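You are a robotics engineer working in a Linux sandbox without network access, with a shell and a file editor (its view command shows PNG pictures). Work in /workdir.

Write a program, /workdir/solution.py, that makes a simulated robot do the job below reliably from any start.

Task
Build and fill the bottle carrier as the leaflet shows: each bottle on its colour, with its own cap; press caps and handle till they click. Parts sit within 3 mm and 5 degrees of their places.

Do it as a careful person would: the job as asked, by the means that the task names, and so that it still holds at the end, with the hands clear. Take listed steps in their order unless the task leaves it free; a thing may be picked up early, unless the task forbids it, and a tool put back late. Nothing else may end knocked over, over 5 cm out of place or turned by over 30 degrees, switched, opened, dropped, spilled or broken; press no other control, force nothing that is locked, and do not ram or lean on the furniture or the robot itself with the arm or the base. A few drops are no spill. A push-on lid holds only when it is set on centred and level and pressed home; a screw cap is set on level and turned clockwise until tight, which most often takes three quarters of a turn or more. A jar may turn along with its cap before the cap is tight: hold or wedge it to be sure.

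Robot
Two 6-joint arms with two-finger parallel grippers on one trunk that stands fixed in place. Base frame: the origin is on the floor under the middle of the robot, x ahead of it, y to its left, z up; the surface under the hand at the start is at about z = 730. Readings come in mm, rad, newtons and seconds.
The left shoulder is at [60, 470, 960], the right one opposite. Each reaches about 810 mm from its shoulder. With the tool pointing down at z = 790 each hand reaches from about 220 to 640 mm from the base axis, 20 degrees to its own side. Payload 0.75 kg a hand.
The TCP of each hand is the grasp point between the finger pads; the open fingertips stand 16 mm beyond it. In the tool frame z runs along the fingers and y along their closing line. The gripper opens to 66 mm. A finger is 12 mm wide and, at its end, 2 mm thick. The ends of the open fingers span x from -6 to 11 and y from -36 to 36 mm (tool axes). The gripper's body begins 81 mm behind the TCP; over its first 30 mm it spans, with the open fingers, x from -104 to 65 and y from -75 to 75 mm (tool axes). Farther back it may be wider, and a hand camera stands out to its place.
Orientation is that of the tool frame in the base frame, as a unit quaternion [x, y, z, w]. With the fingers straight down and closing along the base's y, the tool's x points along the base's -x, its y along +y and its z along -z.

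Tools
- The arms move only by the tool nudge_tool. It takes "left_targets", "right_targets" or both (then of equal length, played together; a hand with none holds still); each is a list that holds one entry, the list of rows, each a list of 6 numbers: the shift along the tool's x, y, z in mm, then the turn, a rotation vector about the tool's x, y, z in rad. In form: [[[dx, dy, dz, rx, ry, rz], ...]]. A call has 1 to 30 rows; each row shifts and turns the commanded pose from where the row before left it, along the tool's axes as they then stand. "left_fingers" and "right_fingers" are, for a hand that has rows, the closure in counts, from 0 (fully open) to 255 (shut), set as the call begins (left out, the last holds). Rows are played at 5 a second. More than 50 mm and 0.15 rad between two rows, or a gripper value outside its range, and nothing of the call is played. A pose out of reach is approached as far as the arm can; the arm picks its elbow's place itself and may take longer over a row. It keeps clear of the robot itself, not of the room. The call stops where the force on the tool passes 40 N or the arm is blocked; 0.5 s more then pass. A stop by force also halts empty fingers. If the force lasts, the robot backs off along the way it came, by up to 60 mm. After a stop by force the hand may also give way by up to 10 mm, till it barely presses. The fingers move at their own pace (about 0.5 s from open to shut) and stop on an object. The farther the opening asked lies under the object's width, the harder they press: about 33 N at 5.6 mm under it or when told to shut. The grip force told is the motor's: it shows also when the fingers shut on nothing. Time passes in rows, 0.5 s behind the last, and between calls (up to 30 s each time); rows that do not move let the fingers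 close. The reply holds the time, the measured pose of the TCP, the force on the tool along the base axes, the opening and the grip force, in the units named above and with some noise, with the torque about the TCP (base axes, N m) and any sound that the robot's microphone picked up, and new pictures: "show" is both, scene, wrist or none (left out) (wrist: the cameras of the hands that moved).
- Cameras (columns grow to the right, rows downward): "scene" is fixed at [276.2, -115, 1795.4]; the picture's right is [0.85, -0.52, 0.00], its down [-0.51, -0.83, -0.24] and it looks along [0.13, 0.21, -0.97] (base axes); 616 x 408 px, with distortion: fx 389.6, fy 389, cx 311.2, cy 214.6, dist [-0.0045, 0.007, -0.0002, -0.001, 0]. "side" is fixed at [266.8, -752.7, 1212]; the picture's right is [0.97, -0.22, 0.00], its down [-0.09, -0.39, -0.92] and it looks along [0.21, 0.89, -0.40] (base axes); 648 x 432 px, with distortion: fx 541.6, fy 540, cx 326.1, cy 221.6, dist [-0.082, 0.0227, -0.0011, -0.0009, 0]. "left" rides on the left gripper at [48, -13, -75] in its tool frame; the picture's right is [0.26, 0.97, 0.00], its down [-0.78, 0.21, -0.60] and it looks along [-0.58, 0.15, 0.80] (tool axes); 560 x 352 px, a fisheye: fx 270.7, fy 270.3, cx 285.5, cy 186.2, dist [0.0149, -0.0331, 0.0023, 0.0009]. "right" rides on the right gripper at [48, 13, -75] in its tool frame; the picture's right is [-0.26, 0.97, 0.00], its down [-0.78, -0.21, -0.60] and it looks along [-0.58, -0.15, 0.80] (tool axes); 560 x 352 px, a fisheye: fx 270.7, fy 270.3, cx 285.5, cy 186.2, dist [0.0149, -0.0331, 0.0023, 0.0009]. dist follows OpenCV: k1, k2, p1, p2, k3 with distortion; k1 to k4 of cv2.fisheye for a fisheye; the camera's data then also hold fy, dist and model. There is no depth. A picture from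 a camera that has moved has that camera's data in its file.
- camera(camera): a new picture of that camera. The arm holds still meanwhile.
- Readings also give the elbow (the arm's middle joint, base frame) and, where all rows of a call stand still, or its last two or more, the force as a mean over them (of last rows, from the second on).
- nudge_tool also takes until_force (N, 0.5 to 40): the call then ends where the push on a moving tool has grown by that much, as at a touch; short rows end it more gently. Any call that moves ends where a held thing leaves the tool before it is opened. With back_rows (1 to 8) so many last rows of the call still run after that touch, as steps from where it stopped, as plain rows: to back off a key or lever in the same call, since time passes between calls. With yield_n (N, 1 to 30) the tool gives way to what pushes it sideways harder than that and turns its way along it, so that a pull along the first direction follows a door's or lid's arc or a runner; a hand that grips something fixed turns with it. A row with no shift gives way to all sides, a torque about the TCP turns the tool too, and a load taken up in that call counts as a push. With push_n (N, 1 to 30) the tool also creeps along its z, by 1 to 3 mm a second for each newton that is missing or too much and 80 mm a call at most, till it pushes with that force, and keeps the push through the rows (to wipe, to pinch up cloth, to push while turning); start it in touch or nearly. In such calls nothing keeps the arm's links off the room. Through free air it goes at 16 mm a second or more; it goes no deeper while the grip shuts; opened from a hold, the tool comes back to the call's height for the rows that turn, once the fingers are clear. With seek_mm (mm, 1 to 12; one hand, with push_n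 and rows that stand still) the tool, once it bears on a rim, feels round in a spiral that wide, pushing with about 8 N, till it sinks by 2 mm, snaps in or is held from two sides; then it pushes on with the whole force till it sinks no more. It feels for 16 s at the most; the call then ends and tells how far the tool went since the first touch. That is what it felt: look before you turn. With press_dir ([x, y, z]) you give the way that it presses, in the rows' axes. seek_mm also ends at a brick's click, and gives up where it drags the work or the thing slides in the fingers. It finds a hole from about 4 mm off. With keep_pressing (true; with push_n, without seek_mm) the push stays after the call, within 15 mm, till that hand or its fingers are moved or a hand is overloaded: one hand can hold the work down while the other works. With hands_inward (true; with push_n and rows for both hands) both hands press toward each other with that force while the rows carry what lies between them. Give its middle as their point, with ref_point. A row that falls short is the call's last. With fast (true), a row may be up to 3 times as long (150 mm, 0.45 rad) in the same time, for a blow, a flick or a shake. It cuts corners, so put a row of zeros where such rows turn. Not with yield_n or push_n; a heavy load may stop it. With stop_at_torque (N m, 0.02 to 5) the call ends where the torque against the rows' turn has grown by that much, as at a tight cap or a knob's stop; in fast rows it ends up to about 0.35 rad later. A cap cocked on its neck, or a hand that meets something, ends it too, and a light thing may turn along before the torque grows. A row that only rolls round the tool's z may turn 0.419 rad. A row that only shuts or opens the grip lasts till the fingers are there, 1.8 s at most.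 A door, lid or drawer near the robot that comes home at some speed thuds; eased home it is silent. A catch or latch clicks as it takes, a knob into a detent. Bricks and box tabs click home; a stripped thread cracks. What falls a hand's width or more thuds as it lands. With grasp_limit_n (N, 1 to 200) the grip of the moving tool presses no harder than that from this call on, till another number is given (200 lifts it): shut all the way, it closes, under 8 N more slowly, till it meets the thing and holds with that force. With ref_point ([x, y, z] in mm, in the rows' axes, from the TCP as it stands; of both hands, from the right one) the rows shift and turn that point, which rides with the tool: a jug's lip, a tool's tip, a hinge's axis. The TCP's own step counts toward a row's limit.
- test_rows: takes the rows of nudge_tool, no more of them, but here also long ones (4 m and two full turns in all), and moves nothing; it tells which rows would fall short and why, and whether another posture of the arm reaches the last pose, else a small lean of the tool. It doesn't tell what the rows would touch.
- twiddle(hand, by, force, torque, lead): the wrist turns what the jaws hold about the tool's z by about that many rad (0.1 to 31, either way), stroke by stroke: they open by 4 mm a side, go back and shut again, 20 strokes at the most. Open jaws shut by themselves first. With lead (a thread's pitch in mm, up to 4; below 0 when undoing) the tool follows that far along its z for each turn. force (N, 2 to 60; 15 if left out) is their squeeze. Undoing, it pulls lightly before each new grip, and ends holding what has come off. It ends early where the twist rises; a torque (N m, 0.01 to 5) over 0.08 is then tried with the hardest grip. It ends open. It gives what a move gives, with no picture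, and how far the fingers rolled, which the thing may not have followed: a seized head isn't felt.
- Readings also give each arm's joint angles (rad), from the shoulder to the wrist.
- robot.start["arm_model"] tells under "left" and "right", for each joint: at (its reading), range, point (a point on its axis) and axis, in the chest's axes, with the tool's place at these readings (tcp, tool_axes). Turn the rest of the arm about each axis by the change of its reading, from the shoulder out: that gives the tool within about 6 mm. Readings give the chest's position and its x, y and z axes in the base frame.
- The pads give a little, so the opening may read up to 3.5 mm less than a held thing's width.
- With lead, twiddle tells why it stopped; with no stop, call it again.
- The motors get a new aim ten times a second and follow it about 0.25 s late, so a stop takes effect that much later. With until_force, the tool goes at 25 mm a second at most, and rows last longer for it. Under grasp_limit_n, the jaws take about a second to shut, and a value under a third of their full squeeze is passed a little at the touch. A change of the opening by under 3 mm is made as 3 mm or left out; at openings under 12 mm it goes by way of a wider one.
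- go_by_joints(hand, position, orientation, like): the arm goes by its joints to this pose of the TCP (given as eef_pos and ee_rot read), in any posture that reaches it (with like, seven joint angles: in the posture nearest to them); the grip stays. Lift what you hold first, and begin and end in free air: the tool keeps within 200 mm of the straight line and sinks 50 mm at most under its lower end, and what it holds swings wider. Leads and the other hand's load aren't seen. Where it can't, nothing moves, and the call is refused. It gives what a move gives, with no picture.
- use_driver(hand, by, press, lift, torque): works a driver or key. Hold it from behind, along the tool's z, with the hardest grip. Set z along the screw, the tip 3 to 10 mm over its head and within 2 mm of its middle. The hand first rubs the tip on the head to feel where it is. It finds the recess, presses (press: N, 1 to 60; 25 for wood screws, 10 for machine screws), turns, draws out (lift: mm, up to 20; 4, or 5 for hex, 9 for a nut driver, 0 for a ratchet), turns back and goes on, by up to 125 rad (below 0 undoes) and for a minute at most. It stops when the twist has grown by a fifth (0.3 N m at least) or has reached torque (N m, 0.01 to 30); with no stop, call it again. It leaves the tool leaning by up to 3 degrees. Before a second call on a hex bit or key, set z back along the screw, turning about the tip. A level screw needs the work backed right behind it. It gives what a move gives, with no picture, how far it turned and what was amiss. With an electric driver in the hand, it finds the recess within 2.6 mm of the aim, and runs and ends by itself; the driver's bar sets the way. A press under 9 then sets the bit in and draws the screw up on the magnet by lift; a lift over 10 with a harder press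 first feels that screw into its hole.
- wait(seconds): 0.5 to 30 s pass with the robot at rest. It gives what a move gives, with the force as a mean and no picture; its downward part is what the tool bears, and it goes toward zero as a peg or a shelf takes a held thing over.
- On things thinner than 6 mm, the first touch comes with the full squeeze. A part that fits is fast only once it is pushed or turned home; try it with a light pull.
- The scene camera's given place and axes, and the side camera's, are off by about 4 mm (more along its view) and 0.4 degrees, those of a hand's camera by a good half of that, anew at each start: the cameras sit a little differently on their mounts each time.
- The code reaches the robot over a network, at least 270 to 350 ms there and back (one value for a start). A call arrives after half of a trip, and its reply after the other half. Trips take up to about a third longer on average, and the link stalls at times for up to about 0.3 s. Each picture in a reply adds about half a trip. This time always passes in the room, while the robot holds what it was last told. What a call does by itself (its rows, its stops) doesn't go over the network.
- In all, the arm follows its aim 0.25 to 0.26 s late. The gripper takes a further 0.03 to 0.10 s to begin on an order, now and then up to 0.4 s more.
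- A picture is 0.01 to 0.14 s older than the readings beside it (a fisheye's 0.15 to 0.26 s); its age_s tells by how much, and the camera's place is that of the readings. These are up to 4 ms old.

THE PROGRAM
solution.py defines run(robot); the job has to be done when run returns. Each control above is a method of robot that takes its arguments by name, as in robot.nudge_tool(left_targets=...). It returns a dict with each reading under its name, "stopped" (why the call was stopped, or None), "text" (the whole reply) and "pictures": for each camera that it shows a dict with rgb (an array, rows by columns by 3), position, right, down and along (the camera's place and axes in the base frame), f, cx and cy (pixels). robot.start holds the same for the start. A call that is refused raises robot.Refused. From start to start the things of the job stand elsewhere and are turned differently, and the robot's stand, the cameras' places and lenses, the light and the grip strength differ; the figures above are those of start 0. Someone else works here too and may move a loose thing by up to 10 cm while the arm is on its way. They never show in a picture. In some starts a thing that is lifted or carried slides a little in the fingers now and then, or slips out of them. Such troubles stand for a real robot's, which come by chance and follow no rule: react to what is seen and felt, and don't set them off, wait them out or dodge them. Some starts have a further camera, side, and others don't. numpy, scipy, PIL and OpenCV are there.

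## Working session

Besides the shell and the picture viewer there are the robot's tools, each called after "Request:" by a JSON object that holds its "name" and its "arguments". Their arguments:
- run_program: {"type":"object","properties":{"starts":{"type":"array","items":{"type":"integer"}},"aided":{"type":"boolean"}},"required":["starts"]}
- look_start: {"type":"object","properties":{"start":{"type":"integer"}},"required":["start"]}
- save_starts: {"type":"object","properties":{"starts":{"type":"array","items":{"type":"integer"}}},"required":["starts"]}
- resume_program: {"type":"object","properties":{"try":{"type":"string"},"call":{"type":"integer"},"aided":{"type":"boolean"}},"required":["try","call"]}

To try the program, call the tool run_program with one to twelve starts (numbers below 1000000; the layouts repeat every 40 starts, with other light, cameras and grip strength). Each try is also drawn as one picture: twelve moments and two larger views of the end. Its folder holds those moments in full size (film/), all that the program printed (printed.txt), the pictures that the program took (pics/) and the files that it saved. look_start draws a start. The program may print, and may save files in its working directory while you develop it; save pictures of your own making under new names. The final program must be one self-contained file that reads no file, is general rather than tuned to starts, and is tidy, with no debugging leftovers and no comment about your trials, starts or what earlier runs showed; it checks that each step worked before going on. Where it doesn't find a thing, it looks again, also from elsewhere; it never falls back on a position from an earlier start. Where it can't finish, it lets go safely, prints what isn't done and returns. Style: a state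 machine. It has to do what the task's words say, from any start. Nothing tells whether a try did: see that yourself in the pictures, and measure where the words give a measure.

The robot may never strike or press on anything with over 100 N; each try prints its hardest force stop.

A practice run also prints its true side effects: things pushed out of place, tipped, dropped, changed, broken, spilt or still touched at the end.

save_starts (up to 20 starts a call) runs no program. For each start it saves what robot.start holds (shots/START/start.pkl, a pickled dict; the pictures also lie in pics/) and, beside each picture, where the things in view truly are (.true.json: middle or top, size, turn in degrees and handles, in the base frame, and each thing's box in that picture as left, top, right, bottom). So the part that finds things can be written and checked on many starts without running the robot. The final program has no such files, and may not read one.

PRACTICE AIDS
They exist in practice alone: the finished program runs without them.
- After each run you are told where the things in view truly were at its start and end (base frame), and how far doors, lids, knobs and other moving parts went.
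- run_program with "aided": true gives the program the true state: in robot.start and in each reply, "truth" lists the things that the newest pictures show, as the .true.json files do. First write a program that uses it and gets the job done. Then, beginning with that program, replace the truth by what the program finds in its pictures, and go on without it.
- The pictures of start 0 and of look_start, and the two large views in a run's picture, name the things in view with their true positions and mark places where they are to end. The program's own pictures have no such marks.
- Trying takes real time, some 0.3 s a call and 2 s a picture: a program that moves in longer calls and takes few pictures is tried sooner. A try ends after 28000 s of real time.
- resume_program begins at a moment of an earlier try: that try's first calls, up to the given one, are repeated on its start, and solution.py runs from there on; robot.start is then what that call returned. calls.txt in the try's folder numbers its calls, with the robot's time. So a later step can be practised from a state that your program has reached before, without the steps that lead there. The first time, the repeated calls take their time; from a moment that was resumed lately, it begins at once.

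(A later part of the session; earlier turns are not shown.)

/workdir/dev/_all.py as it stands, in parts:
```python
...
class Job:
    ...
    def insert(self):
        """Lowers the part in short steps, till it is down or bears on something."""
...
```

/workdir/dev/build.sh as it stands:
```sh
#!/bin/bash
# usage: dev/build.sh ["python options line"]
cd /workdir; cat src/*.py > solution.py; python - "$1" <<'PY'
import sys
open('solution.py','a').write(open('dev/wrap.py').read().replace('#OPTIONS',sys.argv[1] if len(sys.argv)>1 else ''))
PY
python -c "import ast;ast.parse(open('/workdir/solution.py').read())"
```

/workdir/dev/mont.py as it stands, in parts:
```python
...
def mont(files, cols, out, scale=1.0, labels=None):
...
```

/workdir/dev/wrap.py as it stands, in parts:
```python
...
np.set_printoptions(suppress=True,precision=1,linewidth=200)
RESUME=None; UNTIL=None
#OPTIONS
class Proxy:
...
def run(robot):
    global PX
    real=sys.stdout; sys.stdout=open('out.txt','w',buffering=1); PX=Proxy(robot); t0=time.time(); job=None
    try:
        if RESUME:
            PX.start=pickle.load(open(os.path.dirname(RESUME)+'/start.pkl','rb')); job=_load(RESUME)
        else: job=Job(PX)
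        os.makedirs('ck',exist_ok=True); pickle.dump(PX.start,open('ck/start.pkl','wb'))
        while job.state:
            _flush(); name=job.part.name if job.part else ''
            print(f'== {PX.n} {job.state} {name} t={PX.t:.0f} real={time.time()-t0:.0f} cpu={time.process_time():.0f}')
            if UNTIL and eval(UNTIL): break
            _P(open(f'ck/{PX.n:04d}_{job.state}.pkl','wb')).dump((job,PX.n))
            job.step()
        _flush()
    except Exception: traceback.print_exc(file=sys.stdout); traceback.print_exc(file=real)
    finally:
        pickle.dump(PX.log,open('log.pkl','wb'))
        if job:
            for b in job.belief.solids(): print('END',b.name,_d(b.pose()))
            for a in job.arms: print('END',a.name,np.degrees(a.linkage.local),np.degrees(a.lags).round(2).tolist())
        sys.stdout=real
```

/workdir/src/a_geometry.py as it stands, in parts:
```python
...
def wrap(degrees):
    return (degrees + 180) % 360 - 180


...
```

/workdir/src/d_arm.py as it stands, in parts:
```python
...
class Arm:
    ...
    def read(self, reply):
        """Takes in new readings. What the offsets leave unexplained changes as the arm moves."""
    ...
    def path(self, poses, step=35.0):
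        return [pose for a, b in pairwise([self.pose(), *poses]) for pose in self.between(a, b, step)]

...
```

```bash
cd /workdir; cat runs/008_start0/out.txt | cut -c1-200
```

```text
== 0 wake  t=0 real=0 cpu=1
   2 l t2 to [ 415.   316.5 1000. ] err [ 0.4  0.2 -0.3] 0.3d F [ 0.5  0.2 -2.7]  
   3 l t4 to [ 300.  330. 1000.] err [ 3.  -2.7  3.7] 1.2d F [ 3.9 -1.7  1.8]  
   4 l fingers 0 w 66.0 F 0.1
      obs left hand ['0005l'] q=0.97 [-0.  0.  0. -0. -0. -0.]
   7 r t8 to [ 282.7  -60.5 1045.9] err [-0.6  1.2 -1.9] 0.0d F [-2.3 -3.9 -1.9]  
   8 r t10 to [ 300. -330. 1000.] err [0.4 1.7 4.9] 1.0d F [3.6 1.9 0.6]  
   9 r fingers 0 w 66.0 F 0.0
      obs right hand ['0010r'] q=0.96 [ 0.  0.  0. -0.  0. -0.]
== 10 survey  t=11 real=11 cpu=1
   11 l t14 to [443.7 104.3 999.4] err [-1.1 -2.1 -2.8] 0.5d F [-5.   5.2 -0.6]  
      obs carrier ['0012l'] q=0.94 [-27.3  12.3  -0.   -0.   -0.    1.2]
      obs carrier ['0012l'] q=0.73 [-29.5  24.7  -0.   -0.    0.   -5.7]
      obs carrier ['0012l'] q=0.44 REJ 
      obs red bottle ['0012l'] q=0.78 [-0.1 -0.9  2.8  0.   0.  -0. ]
      obs red bottle ['0012l'] q=0.57 REJ 
      obs red bottle ['0012l'] q=0.75 [-16.1 -17.6  -0.1   0.    0.   -0. ]
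      obs orange bottle ['0012l'] q=0.88 [ 0.6  5.4  1.  -0.   0.   0. ]
      obs orange bottle ['0012l'] q=0.88 [-20.2 -14.9   0.6  -0.    0.    0. ]
      obs orange bottle ['0012l'] q=0.89 [13.4 26.   2.2 -0.   0.   0. ]
      obs yellow bottle ['0012l'] q=0.86 [-5.8 -2.6  6.1 -0.  -0.   0. ]
      obs yellow bottle ['0012l'] q=0.53 REJ 
      obs yellow bottle ['0012l'] q=0.44 REJ 
      obs green bottle ['0012l'] q=0.87 [ 1.4  2.6  3.4 -0.   0.   0. ]
      obs green bottle ['0012l'] q=0.60 [15.5 12.4 -2.3  0.   0.  -0. ]
      obs green bottle ['0012l'] q=0.80 [ -7.9 -16.5  -2.6   0.    0.   -0. ]
      obs blue bottle ['0012l'] q=0.79 [ 6.   7.1  1.3 -0.   0.  -0. ]
      obs blue bottle ['0012l'] q=0.71 [13.  15.7  0.5 -0.   0.   0. ]
      obs blue bottle ['0012l'] q=0.80 [-10.6 -14.7   0.4  -0.    0.    0. ]
      obs purple bottle ['0012l'] q=0.77 [-2.3 -2.   3.2 -0.   0.  -0. ]
      obs purple bottle ['0012l'] q=0.82 [15.4 16.6  4.6 -0.   0.  -0. ]
      obs purple bottle ['0012l'] q=0.77 [-19.5 -24.9   2.6  -0.    0.   -0. ]
      obs white tray ['0012l'] q=0.90 [ -1.2 -10.3   0.   -0.    0.    3.2]
      obs red cap ['0012l'] q=0.98 [-0.  -2.8 -0.  -0.   0.   0. ]
      obs red cap ['0012l'] q=0.40 REJ 
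      obs yellow cap ['0012l'] q=0.98 [-0.8  0.5 -0.  -0.   0.  -0. ]
      obs yellow cap ['0012l'] q=0.91 [-3.6 -8.1  0.  -0.   0.   0. ]
      obs green cap ['0012l'] q=0.71 [ -1.5 -14.2  -0.    0.    0.    0. ]
      obs green cap ['0012l'] q=0.59 REJ 
      obs blue cap ['0012l'] q=0.98 [-1.2 -0.9 -0.1 -0.   0.  -0. ]
      obs blue cap ['0012l'] q=0.64 [  0.5 -11.    0.    0.   -0.   -0. ]
   13 l t21 to [455.5 362.1 989.8] err [ 0.6  1.1 -3.5] 0.6d F [ 6.3 -1.3  0.5]  
      obs carrier ['0014l'] q=0.86 [ 0.7  0.3 -0.   0.  -0.  -1.7]
      obs white tray ['0014l'] q=0.93 [ 2.2  0.4  0.  -0.  -0.  -0.1]
      obs red bottle ['0014l'] q=0.93 [ -2.8 -14.2   4.1   0.   -0.    0. ]
      obs orange bottle ['0014l'] q=0.85 [-3.3 -6.6  3.8 -0.   0.  -0. ]
      obs yellow bottle ['0014l'] q=0.90 [-1.6 -3.2  1.7 -0.  -0.  -0. ]
      obs green bottle ['0014l'] q=0.90 [-2.2 -2.5  2.   0.  -0.   0. ]
      obs blue bottle ['0014l'] q=0.90 [-3.9 -7.   5.2  0.   0.  -0. ]
      obs purple bottle ['0014l'] q=0.77 [-1.6 -2.1  1.6 -0.   0.   0. ]
      obs red cap ['0014l'] q=0.79 [ 0.3 -0.1 -0.2  0.  -0.   0. ]
      obs yellow cap ['0014l'] q=0.83 [ 0.2  1.3 -0.3 -0.   0.  -0. ]
      obs green cap ['0014l'] q=0.48 REJ 
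      obs blue cap ['0014l'] q=0.93 [ 0.1  0.1 -0.1 -0.  -0.  -0. ]
   15 l t24 to [ 389.4  342.1 1061.2] err [4.  0.3 3. ] 1.1d F [-3.8  1.  -1.6]  
      obs carrier ['0016l'] q=0.90 [-0.3  0.2 -0.   0.   0.   0.1]
      obs white tray ['0016l'] q=0.71 [-0.5 -0.6  0.   0.  -0.  -0.1]
      obs red bottle ['0016l'] q=0.85 [-0.5 -4.1  0.2 -0.  -0.  -0. ]
      obs orange bottle ['0016l'] q=0.88 [ 0.1 -0.8  0.2 -0.   0.   0. ]
      obs yellow bottle ['0016l'] q=0.80 [-0.5 -1.1  0.2 -0.  -0.   0. ]
      obs green bottle ['0016l'] q=0.78 [-0.2 -0.7  0.2 -0.   0.  -0. ]
      obs blue bottle ['0016l'] q=0.83 [-0.2 -0.   0.1  0.   0.  -0. ]
      obs purple bottle ['0016l'] q=0.78 [-0.  -0.1  0.1  0.   0.   0. ]
      obs red cap ['0016l'] q=0.76 [-0.1 -0.5  0.   0.  -0.   0. ]
      obs yellow cap ['0016l'] q=0.86 [-0.4 -0.4  0.  -0.  -0.  -0. ]
      obs green cap ['0016l'] q=0.52 REJ 
      obs blue cap ['0016l'] q=0.88 [-0.1 -0.4  0.  -0.   0.   0. ]
      obs blue tray ['0016l'] q=0.46 REJ 
      obs blue tray ['0016l'] q=0.49 REJ 
      obs blue tray ['0016l'] q=0.36 REJ 
      obs orange cap ['0016l'] q=0.94 [-1.8 -0.9 -0.  -0.  -0.   0. ]
      obs orange cap ['0016l'] q=0.00 REJ 
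      obs purple cap ['0016l'] q=0.94 [ 0.6  0.3  0.1 -0.  -0.   0. ]
   17 l t28 to [ 300.  330. 1000.] err [-0.2 -0.6  3.5] 0.7d F [ 3.2 -2.   0.3]  
   18 r t30 to [ 441.9 -272.   980.6] err [ 1.1 -1.9 -0.1] 0.3d F [-2.8 -1.8 -0.4]  
      obs carrier ['0019r'] q=0.19 REJ 
      obs blue tray ['0019r'] q=0.97 [  2.5 -11.5   0.    0.    0.    2.9]
      obs blue tray ['0019r'] q=0.71 [19.4  2.4 -0.   0.   0.  -5.6]
      obs blue tray ['0019r'] q=0.89 [-1.1 16.1  0.  -0.  -0.  -0.8]
      obs long divider ['0019r'] q=0.96 [ 0.1  0.8  0.  -0.2  0.5  0.2]
      obs short divider ['0019r'] q=0.72 [ 0.1  1.4  0.  -1.   0.1  0.3]
      obs short divider ['0019r'] q=0.96 [-0.2  2.1  0.1 -1.1  0.1 -0. ]
      obs name plate ['0019r'] q=0.98 [-0.3  1.7  0.  -0.5  0.2 -0.2]
      obs handle ['0019r'] q=0.75 [ 0.3  0.9 -0.1 -1.3  0.1 -0.9]
   20 r t33 to [ 438.8 -111.5  950. ] err [-0.6  0.5 -1.2] 0.4d F [-3.9 -2.9 -0.1]  
      obs carrier ['0021r'] q=0.90 [-3.3  2.5 -0.1 -0.   0.   0.4]
      obs blue tray ['0021r'] q=0.97 [ 2.4  1.2  0.1  0.  -0.  -0.4]
      obs long divider ['0021r'] q=0.98 [ 0.9 -1.2 -0.2  0.2 -0.2 -0.1]
      obs short divider ['0021r'] q=0.98 [-0.6  0.6  0.   0.7  0.5  0.2]
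      obs short divider ['0021r'] q=1.00 [-0.4  0.2  0.   0.3  0.1  0.2]
      obs white tray ['0021r'] q=0.32 REJ 
      obs red bottle ['0021r'] q=0.81 [-0.6 -0.4  0.7  0.  -0.  -0. ]
      obs orange bottle ['0021r'] q=0.78 [-0.3  0.1  0.2 -0.  -0.  -0. ]
      obs yellow bottle ['0021r'] q=0.75 [ 0.1  0.1 -0.  -0.   0.  -0. ]
      obs green bottle ['0021r'] q=0.79 [-0.3  0.3  0.1  0.   0.  -0. ]
      obs blue bottle ['0021r'] q=0.76 [-0.  -0.   0.1 -0.  -0.  -0. ]
      obs purple bottle ['0021r'] q=0.78 [ 0.2  0.3 -0.3 -0.   0.  -0. ]
      obs red cap ['0021r'] q=0.25 REJ 
      obs yellow cap ['0021r'] q=0.38 REJ 
      obs blue cap ['0021r'] q=0.88 [ 0.   0.1  0.1 -0.   0.  -0. ]
== 21 draw  t=33 real=38 cpu=9
   22 r t38 to [ 300. -330. 1000.] err [1.6 1.4 0.3] 0.6d F [3.5 2.9 1.1]  
   23 l fingers 100 w 40.0 F 0.2
   24 l t42 to [496.7 210.4 851.1] err [-0.1 -0.6 -1.6] 0.3d F [-5.7  3.6  0. ]  
      obs carrier ['0025l'] q=0.94 [-0.   0.1  0.  -0.  -0.  -0.2]
      obs white tray ['0025l'] q=0.87 [ 1.3 -0.3  0.  -0.  -0.   0.2]
      obs carrier ['0025l'] q=0.94 [-0.  -0.1 -0.  -0.  -0.  -0.1]
   26 l t44 to [496.8 209.9 804.1] err [-1.6  0.4 -0.1] 0.2d F [0.9 0.  1.5]  
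      obs carrier ['0027l'] q=0.90 [ 0.1  0.2 -0.  -0.  -0.   0.2]
      obs white tray ['0027l'] q=0.90 [-0.1 -0.   0.   0.   0.   0.1]
      obs carrier ['0027l'] q=0.87 [-0.   0.1 -0.  -0.  -0.   0.1]
   28 l t46 to [497.1 209.7 776.1] err [-0.  -0.6 -0.9] 0.3d F [-4.4  2.   1.5]  
   29 l t47 to [497.1 209.7 776.1] err [ 0.  -0.6 -1.2] 0.2d F [ 3.7 -1.4 -1.1]  
   30 l t48 to [497.1 209.7 776.1] err [-0.7  2.  -2.3] 0.4d F [ 3.8 -1.6 -2.3]  
   31 l t50 to [497.1 209.7 776.1] err [ 0.8  0.2 -1.3] 0.2d F [-0.7  0.6 -2.5]  
   32 l t50 to [497.1 209.7 776.1] err [ 1.3 -0.5 -0.6] 0.3d F [ 4.6 -2.8 -3. ]  
      obs carrier ['0033l'] q=0.84 [-0.  -0.  -0.   0.  -0.  -0.1]
      obs white tray ['0033l'] q=0.85 [ 0.   0.5  0.  -0.   0.   0.3]
      obs carrier ['0033l'] q=0.81 [ 0.  -0.1 -0.   0.  -0.  -0.1]
   34 l fingers 254 w 7.8 F 32.2
   35 l t56 to [388.4 199.5 777.9] err [ 6.1  6.5 -0.6] 3.1d F [ 6.8 -2.2  0. ]  c
   36 l t60 to [319.6 182.3 777.9] err [5.1 4.6 0.8] 2.8d F [ 4.5 -3.4 -5.4]  c
   37 l t63 to [263.7 114.9 777.9] err [ 4.2  3.7 -0.8] 1.2d F [-1.3  6.6 -0.5]  c
   38 l fingers 138 w 30.7 F 0.2
   39 l t66 to [265.5 115.  848.5] err [ 0.1 -0.5  1.2] 0.2d F [ 0.   0.4 -2.7]  
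   40 l fingers 0 w 65.7 F 0.0
   41 l t70 to [284.4  82.1 890.3] err [-0.2  1.5  0.2] 0.5d F [ 0.8 -0.3 -2. ]  
      obs carrier ['0042l'] q=0.89 [-1.4  1.7  0.   0.   0.   0.7]
== 42 draw  t=70 real=77 cpu=11
== 42 calibrate  t=70 real=77 cpu=12
   43 r t72 to [ 300. -330. 1000.] err [-1.2 -1.   0.1] 0.2d F [ 2.5  1.3 -0.6]  
   44 l fingers 0 w 65.7 F 0.1
   45 l t75 to [297.6  62.  856.1] err [-0.2  0.8  1.2] 0.6d F [-2.6  3.8  0.6]  
      obs carrier ['0046l'] q=0.88 [ 0.4  0.1  0.   0.  -0.   0. ]
      obs blue tray ['0046l'] q=0.90 [-0.3 -0.6 -0.   0.   0.   0.1]
      obs left hand ['0046l'] q=0.97 [ 0.  -0.  -0.1 -0.  -0.   0. ]
   47 l t78 to [272.9  35.9 868.2] err [-1.   1.6 -0.8] 0.7d F [-2.3  4.7 -1. ]  
      obs carrier ['0048l'] q=0.92 [ 0.1 -0.   0.   0.  -0.  -0. ]
      obs blue tray ['0048l'] q=1.00 [0.1 0.  0.  0.  0.  0.2]
      obs white tray ['0048l'] q=0.95 [ 0.2 -0.   0.  -0.  -0.   0. ]
      obs left hand ['0048l'] q=0.97 [ 0.  0. -0. -0.  0. -0.]
   49 l t83 to [332.6  44.8 868.2] err [-1.1  2.3 -0.3] 0.3d F [-3.8  4.5  0. ]  
      obs carrier ['0050l'] q=0.88 [-0.1 -0.1  0.   0.  -0.  -0.1]
      obs blue tray ['0050l'] q=1.00 [-0.3  0.   0.   0.  -0.   0. ]
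      obs left hand ['0050l'] q=0.97 [ 0.  0.  0.  0. -0.  0.]
   51 l t88 to [ 300.  330. 1000.] err [-0.5  0.6  2.2] 0.5d F [ 3.6 -1.9  0.3]  
   52 r fingers 0 w 66.0 F 0.0
   53 r t92 to [298.7 -21.1 859.7] err [-1.9  1.4 -0.2] 0.2d F [-2.4 -4.1  0.5]  
      obs carrier ['0054r'] q=0.83 [ 0.1  1.6 -0.  -0.  -0.   0. ]
      obs blue tray ['0054r'] q=1.00 [ 0.1  0.3 -0.1  0.  -0.  -0. ]
      obs white tray ['0054r'] q=0.78 [-1.6  0.4  0.  -0.   0.   0.1]
      obs right hand ['0054r'] q=0.94 [ 0. -0.  0.  0.  0. -0.]
   55 r t95 to [337.   -1.1 871.8] err [ 1.5  1.9 -1.6] 0.5d F [-4.2 -6.4  0.3]  
      obs carrier ['0056r'] q=0.83 [ 0.2 -0.3 -0.   0.  -0.  -0. ]
      obs white tray ['0056r'] q=0.92 [ 0.   0.1  0.  -0.   0.  -0.1]
      obs right hand ['0056r'] q=0.94 [ 0. -0.  0. -0. -0. -0.]
   57 r t100 to [269.7   7.9 871.8] err [  2.3  -1.7 -12.6] 1.0d F [ 2.3  6.2 -2.1]  
      obs carrier ['0058r'] q=0.92 [ 0.4 -0.1 -0.  -0.  -0.   0. ]
      obs blue tray ['0058r'] q=1.00 [-0.1 -0.1 -0.   0.   0.   0.2]
      obs right hand ['0058r'] q=0.92 [ 0.  0.  0.  0.  0. -0.]
== 58 choose  t=100 real=101 cpu=14
== 58 grasp long divider t=100 real=101 cpu=14
   59 r t104 to [ 300. -330. 1000.] err [-0.4  1.8  0.4] 0.5d F [3.6 2.4 1.2]  
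   60 l t107 to [203.3 111.1 910.4] err [-0.6 -0.9  1.4] 0.9d F [-0.5  2.9 -0.3]  
   61 r fingers 146 w 27.9 F 0.1
   62 r t111 to [ 576.8 -280.6  854.1] err [ 0.5 -3.5  1.1] 0.7d F [-5.1 -1.5  1.2]  
      obs carrier ['0063r'] q=0.38 REJ 
      obs carrier ['0063r'] q=0.39 REJ 
      obs carrier ['0063r'] q=0.41 REJ 
      obs carrier ['0063r'] q=0.36 REJ 
      obs blue tray ['0063r'] q=0.70 [-0.6  0.6 -0.2  0.   0.   0.1]
      obs white tray ['0063r'] q=0.81 [0.1 0.4 0.  0.  0.  0. ]
      obs long divider ['0063r'] q=0.81 [-2.8  4.1  0.  -0.2 -0.2 -0.2]
   64 r t114 to [ 581.4 -255.8  812. ] err [ 1.7  2.1 -0.1] 0.7d F [-4.5  0.6  2. ]  
      obs carrier ['0065r'] q=0.19 REJ 
      obs carrier ['0065r'] q=0.21 REJ 
      obs carrier ['0065r'] q=0.17 REJ 
      obs carrier ['0065r'] q=0.18 REJ 
      obs blue tray ['0065r'] q=0.86 [-0.2 -0.1  0.   0.   0.   0.2]
      obs white tray ['0065r'] q=0.67 [-0.  -0.1 -0.   0.  -0.  -0. ]
      obs long divider ['0065r'] q=0.78 [ 0.1  0.2 -0.  -0.2 -0.  -0.2]
   66 r t116 to [ 581.1 -243.7  786.8] err [ 0.1 -1.2  0.4] 0.4d F [-5.1 -0.4  2.2]  
   67 r t117 to [ 581.1 -243.7  786.8] err [ 1.  -0.2 -0.4] 0.5d F [-0.3  0.9  2.7]  
   68 r t118 to [ 581.1 -243.7  786.8] err [-2.6 -1.4 -3.3] 0.6d F [ 2.2  1.5 -0.3]  
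   69 r t119 to [ 581.1 -243.7  786.8] err [-1.4  0.2 -2. ] 0.6d F [-1.6 -1.  -0.8]  
   70 r t120 to [ 581.1 -243.7  786.8] err [-0.2 -0.3 -1. ] 0.1d F [-2.1  0.2 -1.1]  
      obs blue tray ['0071r'] q=0.83 [ 0.  -0.1 -0.  -0.  -0.   0. ]
      obs long divider ['0071r'] q=0.75 [-1.6  0.9  0.  -0.  -0.   0. ]
   72 r t122 to [ 582.  -242.   786.8] err [-0.5 -1.   0.2] 0.4d F [-4.1  0.2  1.9]  
   73 r t123 to [ 582.  -242.   786.8] err [ 0.3 -0.4 -0.1] 0.1d F [-6.  -1.   2.9]  
   74 r fingers 254 w 3.7 F 33.2
   75 r t126 to [ 582.5 -241.6  817. ] err [ -2.7  -0.1 -10.8] 1.1d F [ 4.5  0.5 -2.4]  
== 75 carry long divider t=126 real=124 cpu=16
   TXT 76 ['stopped in row 4 (right hand): the held thing left the tool; the commanded pose is now the measured one']
carry: the right arm was stopped: stopped in row 4 (right hand): the held thing left the tool; the commanded pose is now the measured one
== 77 stop long divider t=129 real=127 cpu=16
   78 l fingers 0 w 65.7 F 0.0
END left hand [203.1 107.5 913.5 145.6 143.5]
END right hand [ 556.5 -222.2  878.3  -89.9  128.1]
END room [0. 0. 0. 0. 0.]
END carrier [308.9  23.7 730.  -88.    0. ]
END blue tray [ 573.4 -169.5  730.2  -87.8    0.1]
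END white tray [557.1 373.5 730.    0.2   0. ]
END long divider [ 551.9 -145.2  827.5  -87.9    1.4]
END short divider [ 518.2 -125.6  736.1  -87.5    0.4]
END short divider [ 463.2 -127.8  736.   -87.6    0.6]
END name plate [ 492.8 -249.7  736.1  -87.8    0.6]
END red bottle [574.2 376.5 737.2  -0.    0. ]
END orange bottle [651.9 452.9 736.3  -0.    0. ]
END yellow bottle [573.6 300.2 738.3   0.    0. ]
END green bottle [651.5 300.1 736.5   0.    0. ]
END blue bottle [575.3 454.  736.3  -0.    0. ]
END purple bottle [651.5 376.3 736.9  -0.    0. ]
END red cap [511.1 287.9 735.9   0.    0. ]
END orange cap [317.  289.7 730.    0.    0. ]
END yellow cap [511.6 428.8 735.8  -0.    0. ]
END green cap [460.  449.6 736.    0.    0. ]
END blue cap [505.5 346.3 736.   -0.    0. ]
END purple cap [383.4 275.3 730.1   0.    0. ]
END handle [ 628.3 -166.5  736.3  -88.3    1.4]
END left [-1.   0.5 -0.7  2.9  1.6  2.4] [[0.21, 1.28, 1.13, 0.18, 0.28, 0.36], [0.01, -0.13, 0.05, -0.28, -0.27, -0.15]]
END right [ 0.8 -0.1 -0.1 -1.3 -0.1 -3.5] [[0.2, 1.85, 0.86, -0.29, 0.2, 0.4], [-0.22, 0.24, -0.03, -0.41, -0.27, -0.03]]
```

```bash
cd /workdir; cat dev/mont.py; ls runs/008_start0 runs/008_start0/film runs/008_start0/ov | head -80; tail -8 runs/008_start0/calls.txt | cut -c1-300
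```

```text
import sys, cv2, numpy as np
def mont(files, cols, out, scale=1.0, labels=None):
    ims=[cv2.imread(f) if isinstance(f,str) else f for f in files]
    h=max(i.shape[0] for i in ims); w=max(i.shape[1] for i in ims)
    rows=(len(ims)+cols-1)//cols
    M=np.zeros((rows*h,cols*w,3),np.uint8)
    for k,i in enumerate(ims):
        i=i.copy()
        if labels: cv2.putText(i,str(labels[k]),(4,16),0,0.55,(0,255,255),2)
        M[k//cols*h:k//cols*h+i.shape[0],k%cols*w:k%cols*w+i.shape[1]]=i
    if scale!=1: M=cv2.resize(M,None,fx=scale,fy=scale,interpolation=cv2.INTER_CUBIC if scale>1 else cv2.INTER_AREA)
    cv2.imwrite(out,M)
if __name__=='__main__':
    out=sys.argv[1]; cols=int(sys.argv[2]); sc=float(sys.argv[3]); fs=sys.argv[4:]
    mont(fs,cols,out,sc,[f.split('/')[-1][:-4] if 'shots' not in f else f.split('/')[1] for f in fs])
runs/008_start0:
calls.txt
ck
film
film.png
log.pkl
out.txt
ov
pics
printed.txt
solution.py

runs/008_start0/film:
00_0s.png
01_10s.png
02_28s.png
03_40s.png
04_51s.png
05_63s.png
06_70s.png
07_83s.png
08_95s.png
09_107s.png
10_120s.png
11_131s.png

runs/008_start0/ov:
0005l.jpg
0010r.jpg
0012l.jpg
0014l.jpg
0016l.jpg
0019r.jpg
0021r.jpg
0025l.jpg
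0027l.jpg
0033l.jpg
0042l.jpg
0046l.jpg
0048l.jpg
0050l.jpg
0054r.jpg
0056r.jpg
0058r.jpg
0063r.jpg
0065r.jpg
0071r.jpg
71 120.7 s camera
72 122.2 s nudge_tool
73 123.2 s nudge_tool
74 124.7 s nudge_tool
75 125.9 s nudge_tool
76 128.2 s nudge_tool
77 129.3 s go_by_joints
78 130.5 s nudge_tool
```

View /workdir/runs/008_start0/film.png

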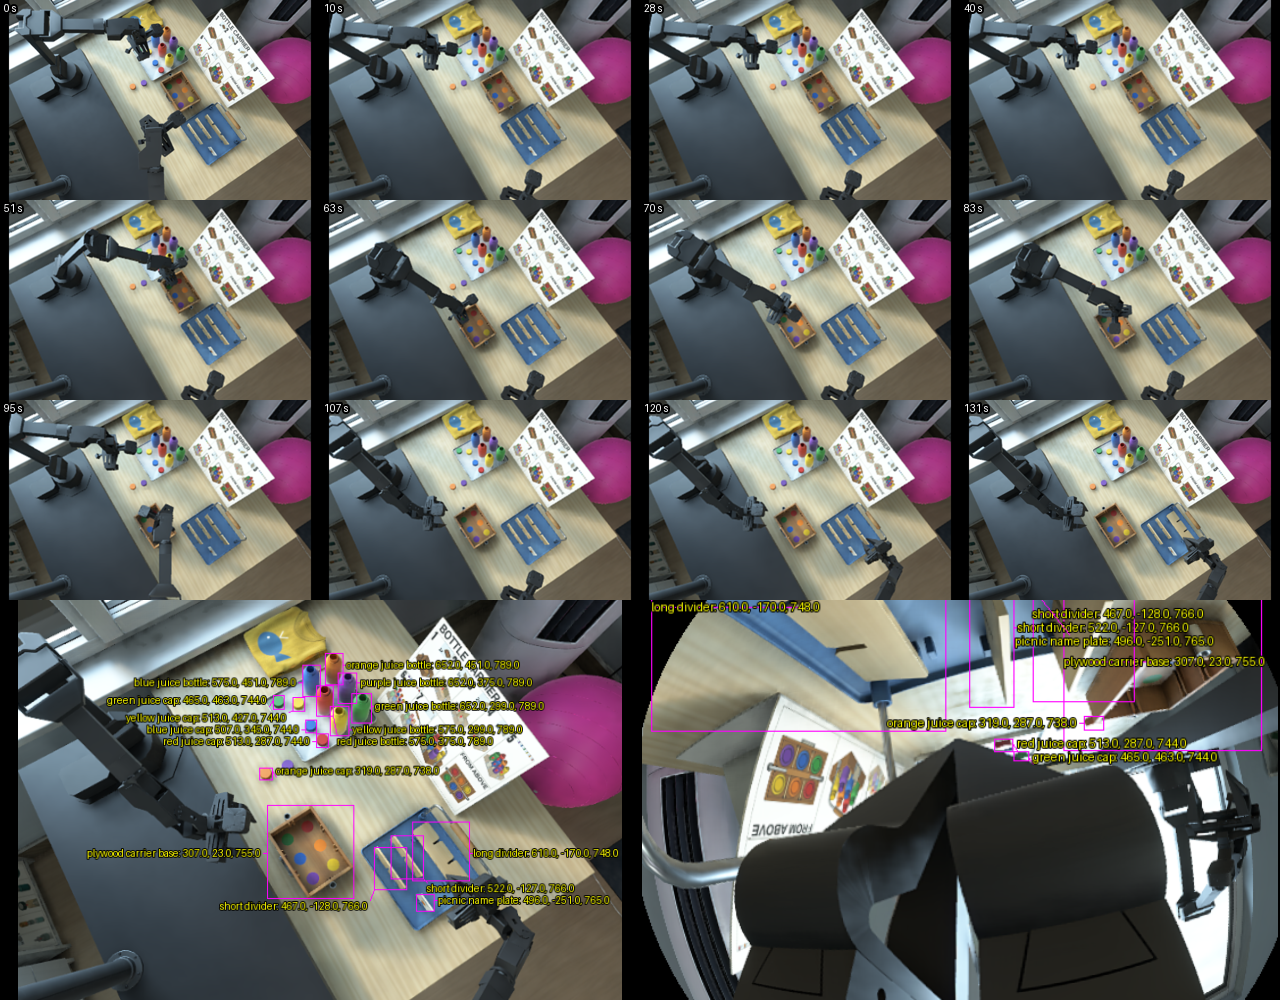

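```bash
cd /workdir; python dev/mont.py view/a.jpg 2 0.8 runs/008_start0/ov/0063r.jpg runs/008_start0/ov/0065r.jpg runs/008_start0/ov/0071r.jpg runs/008_start0/ov/0016l.jpg
```

```text
(no output)
```

View /workdir/view/a.jpg

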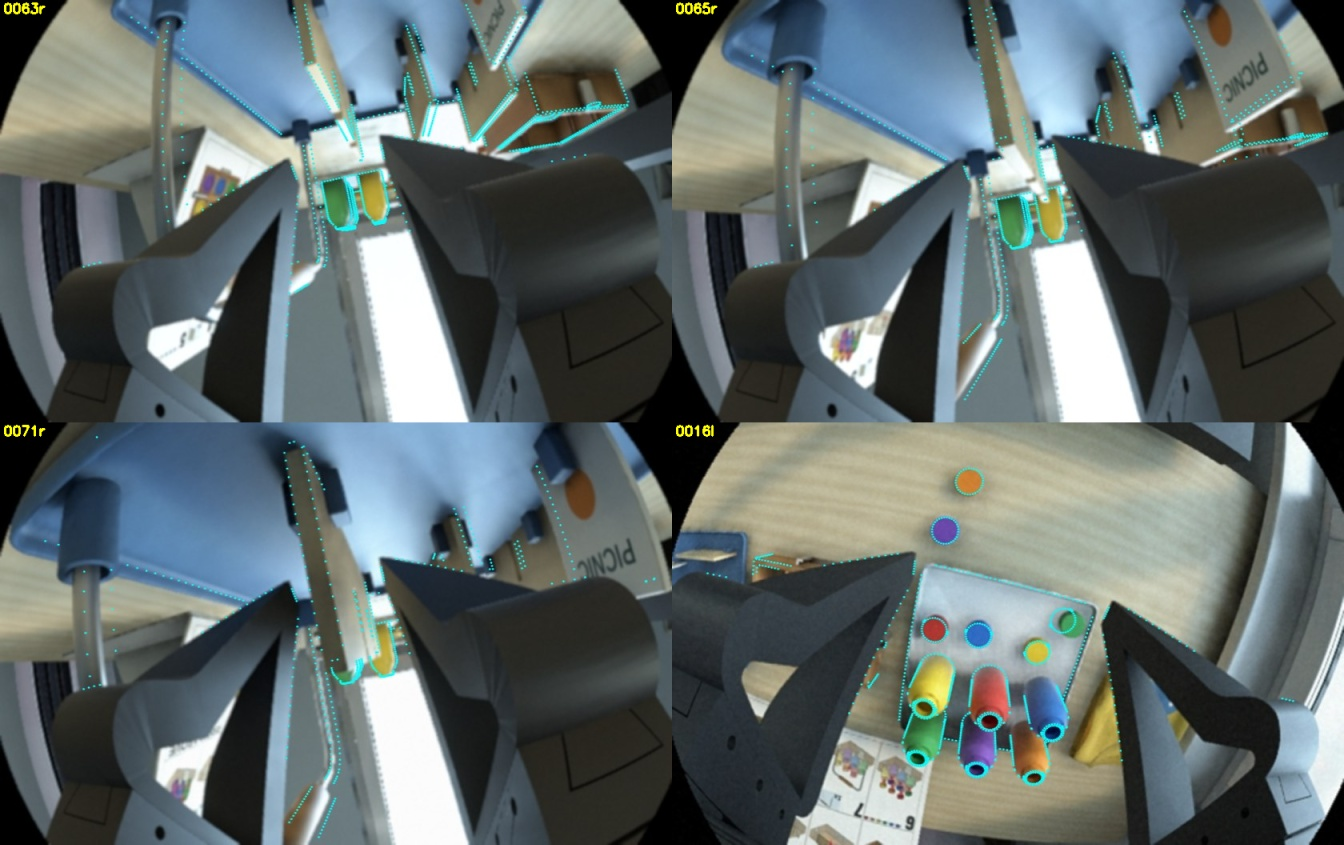

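```bash
cd /workdir; python - <<'E'
s=open('dev/wrap.py').read()
s=s.replace("RESUME=None; UNTIL=None\n","RESUME=None; UNTIL=None; EXP=None\n")
s=s.replace("        while job.state:\n","        if EXP: EXP(job); job.state=None\n        while job.state:\n")
open('dev/wrap.py','w').write(s)
E
ls runs/008_start0/ck
dev/build.sh "RESUME='/workdir/runs/008_start0/ck/0075_carry.pkl'
def EXP(job):
    a=job.right
    a.view(); job.left.view(); PX.camera(camera='side')
    for k in range(3):
        a.move(shift(z=12)@a.pose(),step=10); print(a.width); a.view(); PX.camera(camera='side')
"
```

```text
0000_wake.pkl
0010_survey.pkl
0021_draw.pkl
0042_calibrate.pkl
0042_draw.pkl
0058_choose.pkl
0058_grasp.pkl
0075_carry.pkl
0077_stop.pkl
start.pkl
```

Request:
{"name": "resume_program", "arguments": {"try": "runs/008_start0", "call": 75}}

```text
start 0: the program ran to its end; ended at 135 s after 12 calls; force stops 0; side effects: bc long is still touched; picture: runs/009_start0/film.png
truly, at the start (base frame, mm): plywood carrier base middle [528.0, 112.0, 755.0], turned -91.0 degrees; long divider middle [578.0, -170.0, 766.0], turned -88.0 degrees; short divider middle [522.0, -127.0, 766.0], turned -88.0 degrees; short divider middle [467.0, -128.0, 766.0], turned -88.0 degrees; picnic name plate middle [496.0, -250.0, 765.0], turned -88.0 degrees; red juice bottle middle [575.0, 375.0, 789.0], turned -90.0 degrees; orange juice bottle middle [652.0, 451.0, 789.0], turned -90.0 degrees; yellow juice bottle middle [575.0, 299.0, 789.0], turned -90.0 degrees; green juice bottle middle [652.0, 299.0, 789.0], turned -90.0 degrees; blue juice bottle middle [575.0, 451.0, 789.0], turned -90.0 degrees; purple juice bottle middle [652.0, 375.0, 789.0], turned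 -90.0 degrees; red juice cap middle [513.0, 287.0, 744.0], turned -90.0 degrees; orange juice cap middle [319.0, 287.0, 738.0], turned -78.0 degrees; yellow juice cap middle [513.0, 427.0, 744.0], turned -90.0 degrees; green juice cap middle [465.0, 463.0, 744.0], turned -90.0 degrees; blue juice cap middle [507.0, 345.0, 744.0], turned -23.0 degrees
truly, at the end (base frame, mm): plywood carrier base middle [307.0, 23.0, 755.0], turned -88.0 degrees; long divider middle [574.0, -168.0, 808.0], turned -88.0 degrees; short divider middle [522.0, -127.0, 766.0], turned -88.0 degrees; short divider middle [467.0, -128.0, 766.0], turned -88.0 degrees; picnic name plate middle [496.0, -251.0, 765.0], turned -88.0 degrees; red juice bottle middle [575.0, 375.0, 789.0], turned -90.0 degrees; orange juice bottle middle [652.0, 451.0, 789.0], turned -90.0 degrees; yellow juice bottle middle [575.0, 299.0, 789.0], turned -90.0 degrees; green juice bottle middle [652.0, 299.0, 789.0], turned -90.0 degrees; blue juice bottle middle [575.0, 451.0, 789.0], turned -90.0 degrees; purple juice bottle middle [652.0, 375.0, 789.0], turned -90.0 degrees; red juice cap middle [513.0, 287.0, 744.0], turned -90.0 degrees; orange juice cap middle [319.0, 287.0, 738.0], turned -78.0 degrees; yellow juice cap middle [513.0, 427.0, 744.0], turned -90.0 degrees; green juice cap middle [465.0, 463.0, 744.0], turned -90.0 degrees; blue juice cap middle [507.0, 345.0, 744.0], turned -23.0 degrees
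```

```bash
cd /workdir; head -14 runs/009_start0/out.txt; ls runs/009_start0/pics | head -30; python - <<'E'
import cv2,glob,sys
sys.path.insert(0,'dev')
from mont import mont
f=sorted(glob.glob('runs/009_start0/pics/*side.png'))
ims=[cv2.resize(cv2.imread(x)[170:370,380:648],None,fx=2,fy=2,interpolation=cv2.INTER_CUBIC) for x in f]
r=sorted(glob.glob('runs/009_start0/pics/*right.png'))
mont([ims[-4],ims[-1],cv2.imread(r[-4]),cv2.imread(r[-1])],2,'view/a.jpg')
E
```

```text
   79 r t129 to [ 580.  -241.6  818.2] err [-1.2  1.1 -4.5] 0.4d F [ 6.3  0.8 -3.5]  
5.0
   82 r t131 to [ 578.9 -240.5  825.7] err [-0.2  1.  -0.2] 0.0d F [ 6.1  0.9 -4. ]  
3.7
   85 r t134 to [ 578.7 -239.5  837.4] err [0.  0.6 0.2] 0.2d F [ 7.8  2.2 -4.1]  
3.7
END left hand [203.3 110.5 911.8 145.8 144. ]
END right hand [ 578.8 -238.9  837.6  -90.7  128.1]
END room [0. 0. 0. 0. 0.]
END carrier [308.9  23.7 730.  -88.    0. ]
END blue tray [ 573.4 -169.5  730.2  -87.8    0.1]
END white tray [557.1 373.5 730.    0.2   0. ]
END long divider [ 574.2 -161.9  786.8  -88.2    1.7]
END short divider [ 518.2 -125.6  736.1  -87.5    0.4]
096_right.json
096_right.png
097_left.json
097_left.png
099_side.json
099_side.png
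101_right.json
101_right.png
102_side.json
102_side.png
104_right.json
104_right.png
105_side.json
105_side.png
108_right.json
108_right.png
109_side.json
109_side.png
```

View /workdir/view/a.jpg

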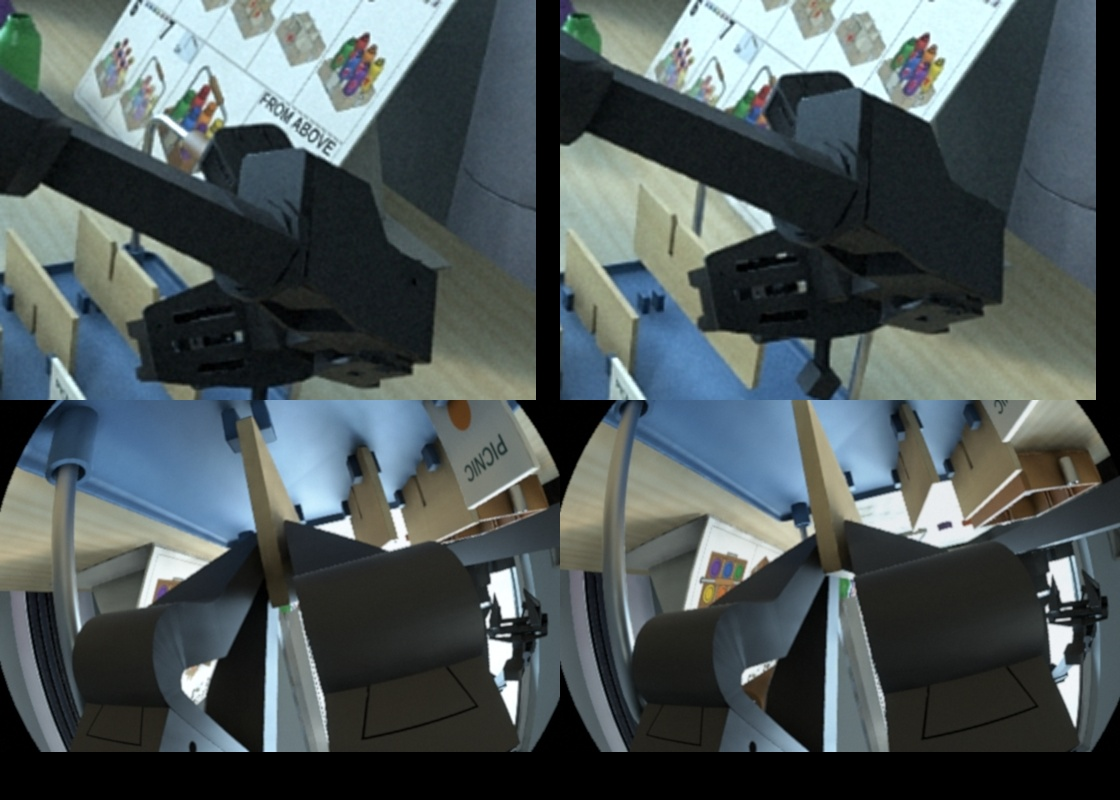

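```bash
cd /workdir; python - <<'E'
import pickle
for r in ('008','009'):
    L=pickle.load(open(f'runs/{r}_start0/log.pkl','rb'))
    for i,(n,k,x) in enumerate(L):
        if (r=='009' or i>72) and n!='camera': print(r,i,n,x['time_s'],x['right_grip_width'],x['right_gripper_force'],x['right_force'],x['right_torque'])
L=pickle.load(open(f'runs/008_start0/log.pkl','rb'))
print(L[76][2]['text']); print(L[76][1])
E
```

```text
008 73 nudge_tool 123.2 27.9 0.0 [-6.0, -1.0, 2.9] [-0.01, 0.06, 0.11]
008 74 nudge_tool 124.7 3.7 33.2 [-3.7, -1.2, 1.3] [0.03, 0.08, 0.06]
008 75 nudge_tool 125.9 3.7 32.8 [4.5, 0.5, -2.4] [-0.03, -0.1, -0.1]
008 76 nudge_tool 128.2 0.0 25.9 [-1.3, -0.9, 0.7] [0.02, 0.02, 0.0]
008 77 go_by_joints 129.3 0.0 25.9 [-0.9, 0.5, -0.2] [0.03, 0.03, 0.02]
008 78 nudge_tool 130.5 0.0 25.4 [-0.5, -0.5, -0.6] [0.06, 0.04, -0.02]
009 0 start 125.9 3.7 33.3 [5.5, -0.2, -3.9] [-0.04, -0.06, -0.08]
009 4 nudge_tool 129.0 5.0 0.3 [6.3, 0.8, -3.5] [-0.01, -0.13, -0.11]
009 7 nudge_tool 131.3 3.7 32.9 [6.1, 0.9, -4.0] [-0.05, -0.05, -0.14]
009 10 nudge_tool 133.7 3.7 33.4 [7.8, 2.2, -4.1] [-0.01, -0.05, -0.11]
time_s: 128.2
left_eef_pos: [201.9, 110.8, 910.3]
left_ee_rot: [0.244, 0.922, -0.121, 0.276]
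left_force: [-0.1, 0.3, 0.5]
left_torque: [-0.01, -0.02, -0.03]
left_grip_width: 65.7
left_gripper_force: 0.0
left_joint angles: [1.391, -0.007, 0.0, 2.248, -0.791, 0.56, 1.485]
left_elbow: [70.1, 414.1, 1259.9]
right_eef_pos: [560.0, -226.4, 879.7]
right_ee_rot: [-0.612, 0.653, 0.337, 0.293]
right_force: [-1.3, -0.9, 0.7]
right_torque: [0.02, 0.02, 0.0]
right_grip_width: 0.0
right_gripper_force: 25.9
right_joint angles: [0.166, 0.745, 0.0, 1.309, 1.019, 1.19, -1.803]
right_elbow: [304.0, -429.1, 1140.2]
right joints allow a turn about the tool's z of: [4.712, -1.222]
chest position: [-0.1, -0.2, 960.0]
chest axes: [[1.0, 0.0, 0.0], [0.0, 1.0, 0.0], [0.0, 0.0, 1.0]]
stopped in row 4 (right hand): the held thing left the tool; the commanded pose is now the measured one
{'right_targets': [[[-14.98404591706867, 3.2759788581568046, -10.926474692288707, -0.007937389313894691, 0.0032250007898096946, 0.007714494789471323], [-23.760173452383697, -1.268943368126088, -17.139025376904215, 0.00794707180309732, -0.0025116180810251547, -0.012896246163344857], [-19.78926612756902, 2.0634313478066133, -14.839503429566662, -0.0011350626660806206, -0.00018558939472823282, -0.0007192120274182719], [-5.628149192961018, 28.435696096516267, 18.184332237273452, 0.001209157319524144, -0.002916710836402044, 0.005687608514991608], [-9.47410224326552, 26.913304634607982, 15.762019842066024, 0.0014869082758791887, -0.00485092152512007, 5.820230415195447e-05], [-9.434761664430084, 26.980769775359704, 15.736582127973293, 0.0012109494731579035, -0.004919893345560874, -1.7024655412556254e-05], [-9.401426367397903, 27.037511420644364, 15.716495529724625, 0.0009652409865412138, -0.004992034276568964, -4.0345970276815484e-05], [-9.371887194921896, 27.087036363368384, 15.700903453237402, 0.000734025825799425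, -0.005059742804204396, -2.220446995033465e-05], [-9.344187581853703, 27.131316013495223, 15.68945982472269, 0.0005090166238309017, -0.005114647363529271, 3.100038833672651e-05], [-9.316411749290978, 27.17145057789304, 15.682154489877917, 0.0002865825451729783, -0.005147348171248245, 0.00011354712094397097], [-9.286675168301144, 27.207966124797736, 15.679202629139809, 6.671990469065262e-05, -0.005147929815722226, 0.00021840155452522995], [-9.253272946939433, 27.240982791773206, 15.680937648507665, -0.00014745322554985838, -0.00510723484030931, 0.00033601743608823034], [-9.214950508859715, 27.270356716407605, 15.687684393644531, -0.0003503245866820939, -0.005018771697384761, 0.0004540022936205477], [27.702378311235634, 1.0868492081662566, 17.407671484533807, -0.015351445940003762, 0.016185602544992777, 0.016699345376131883]]]}
```

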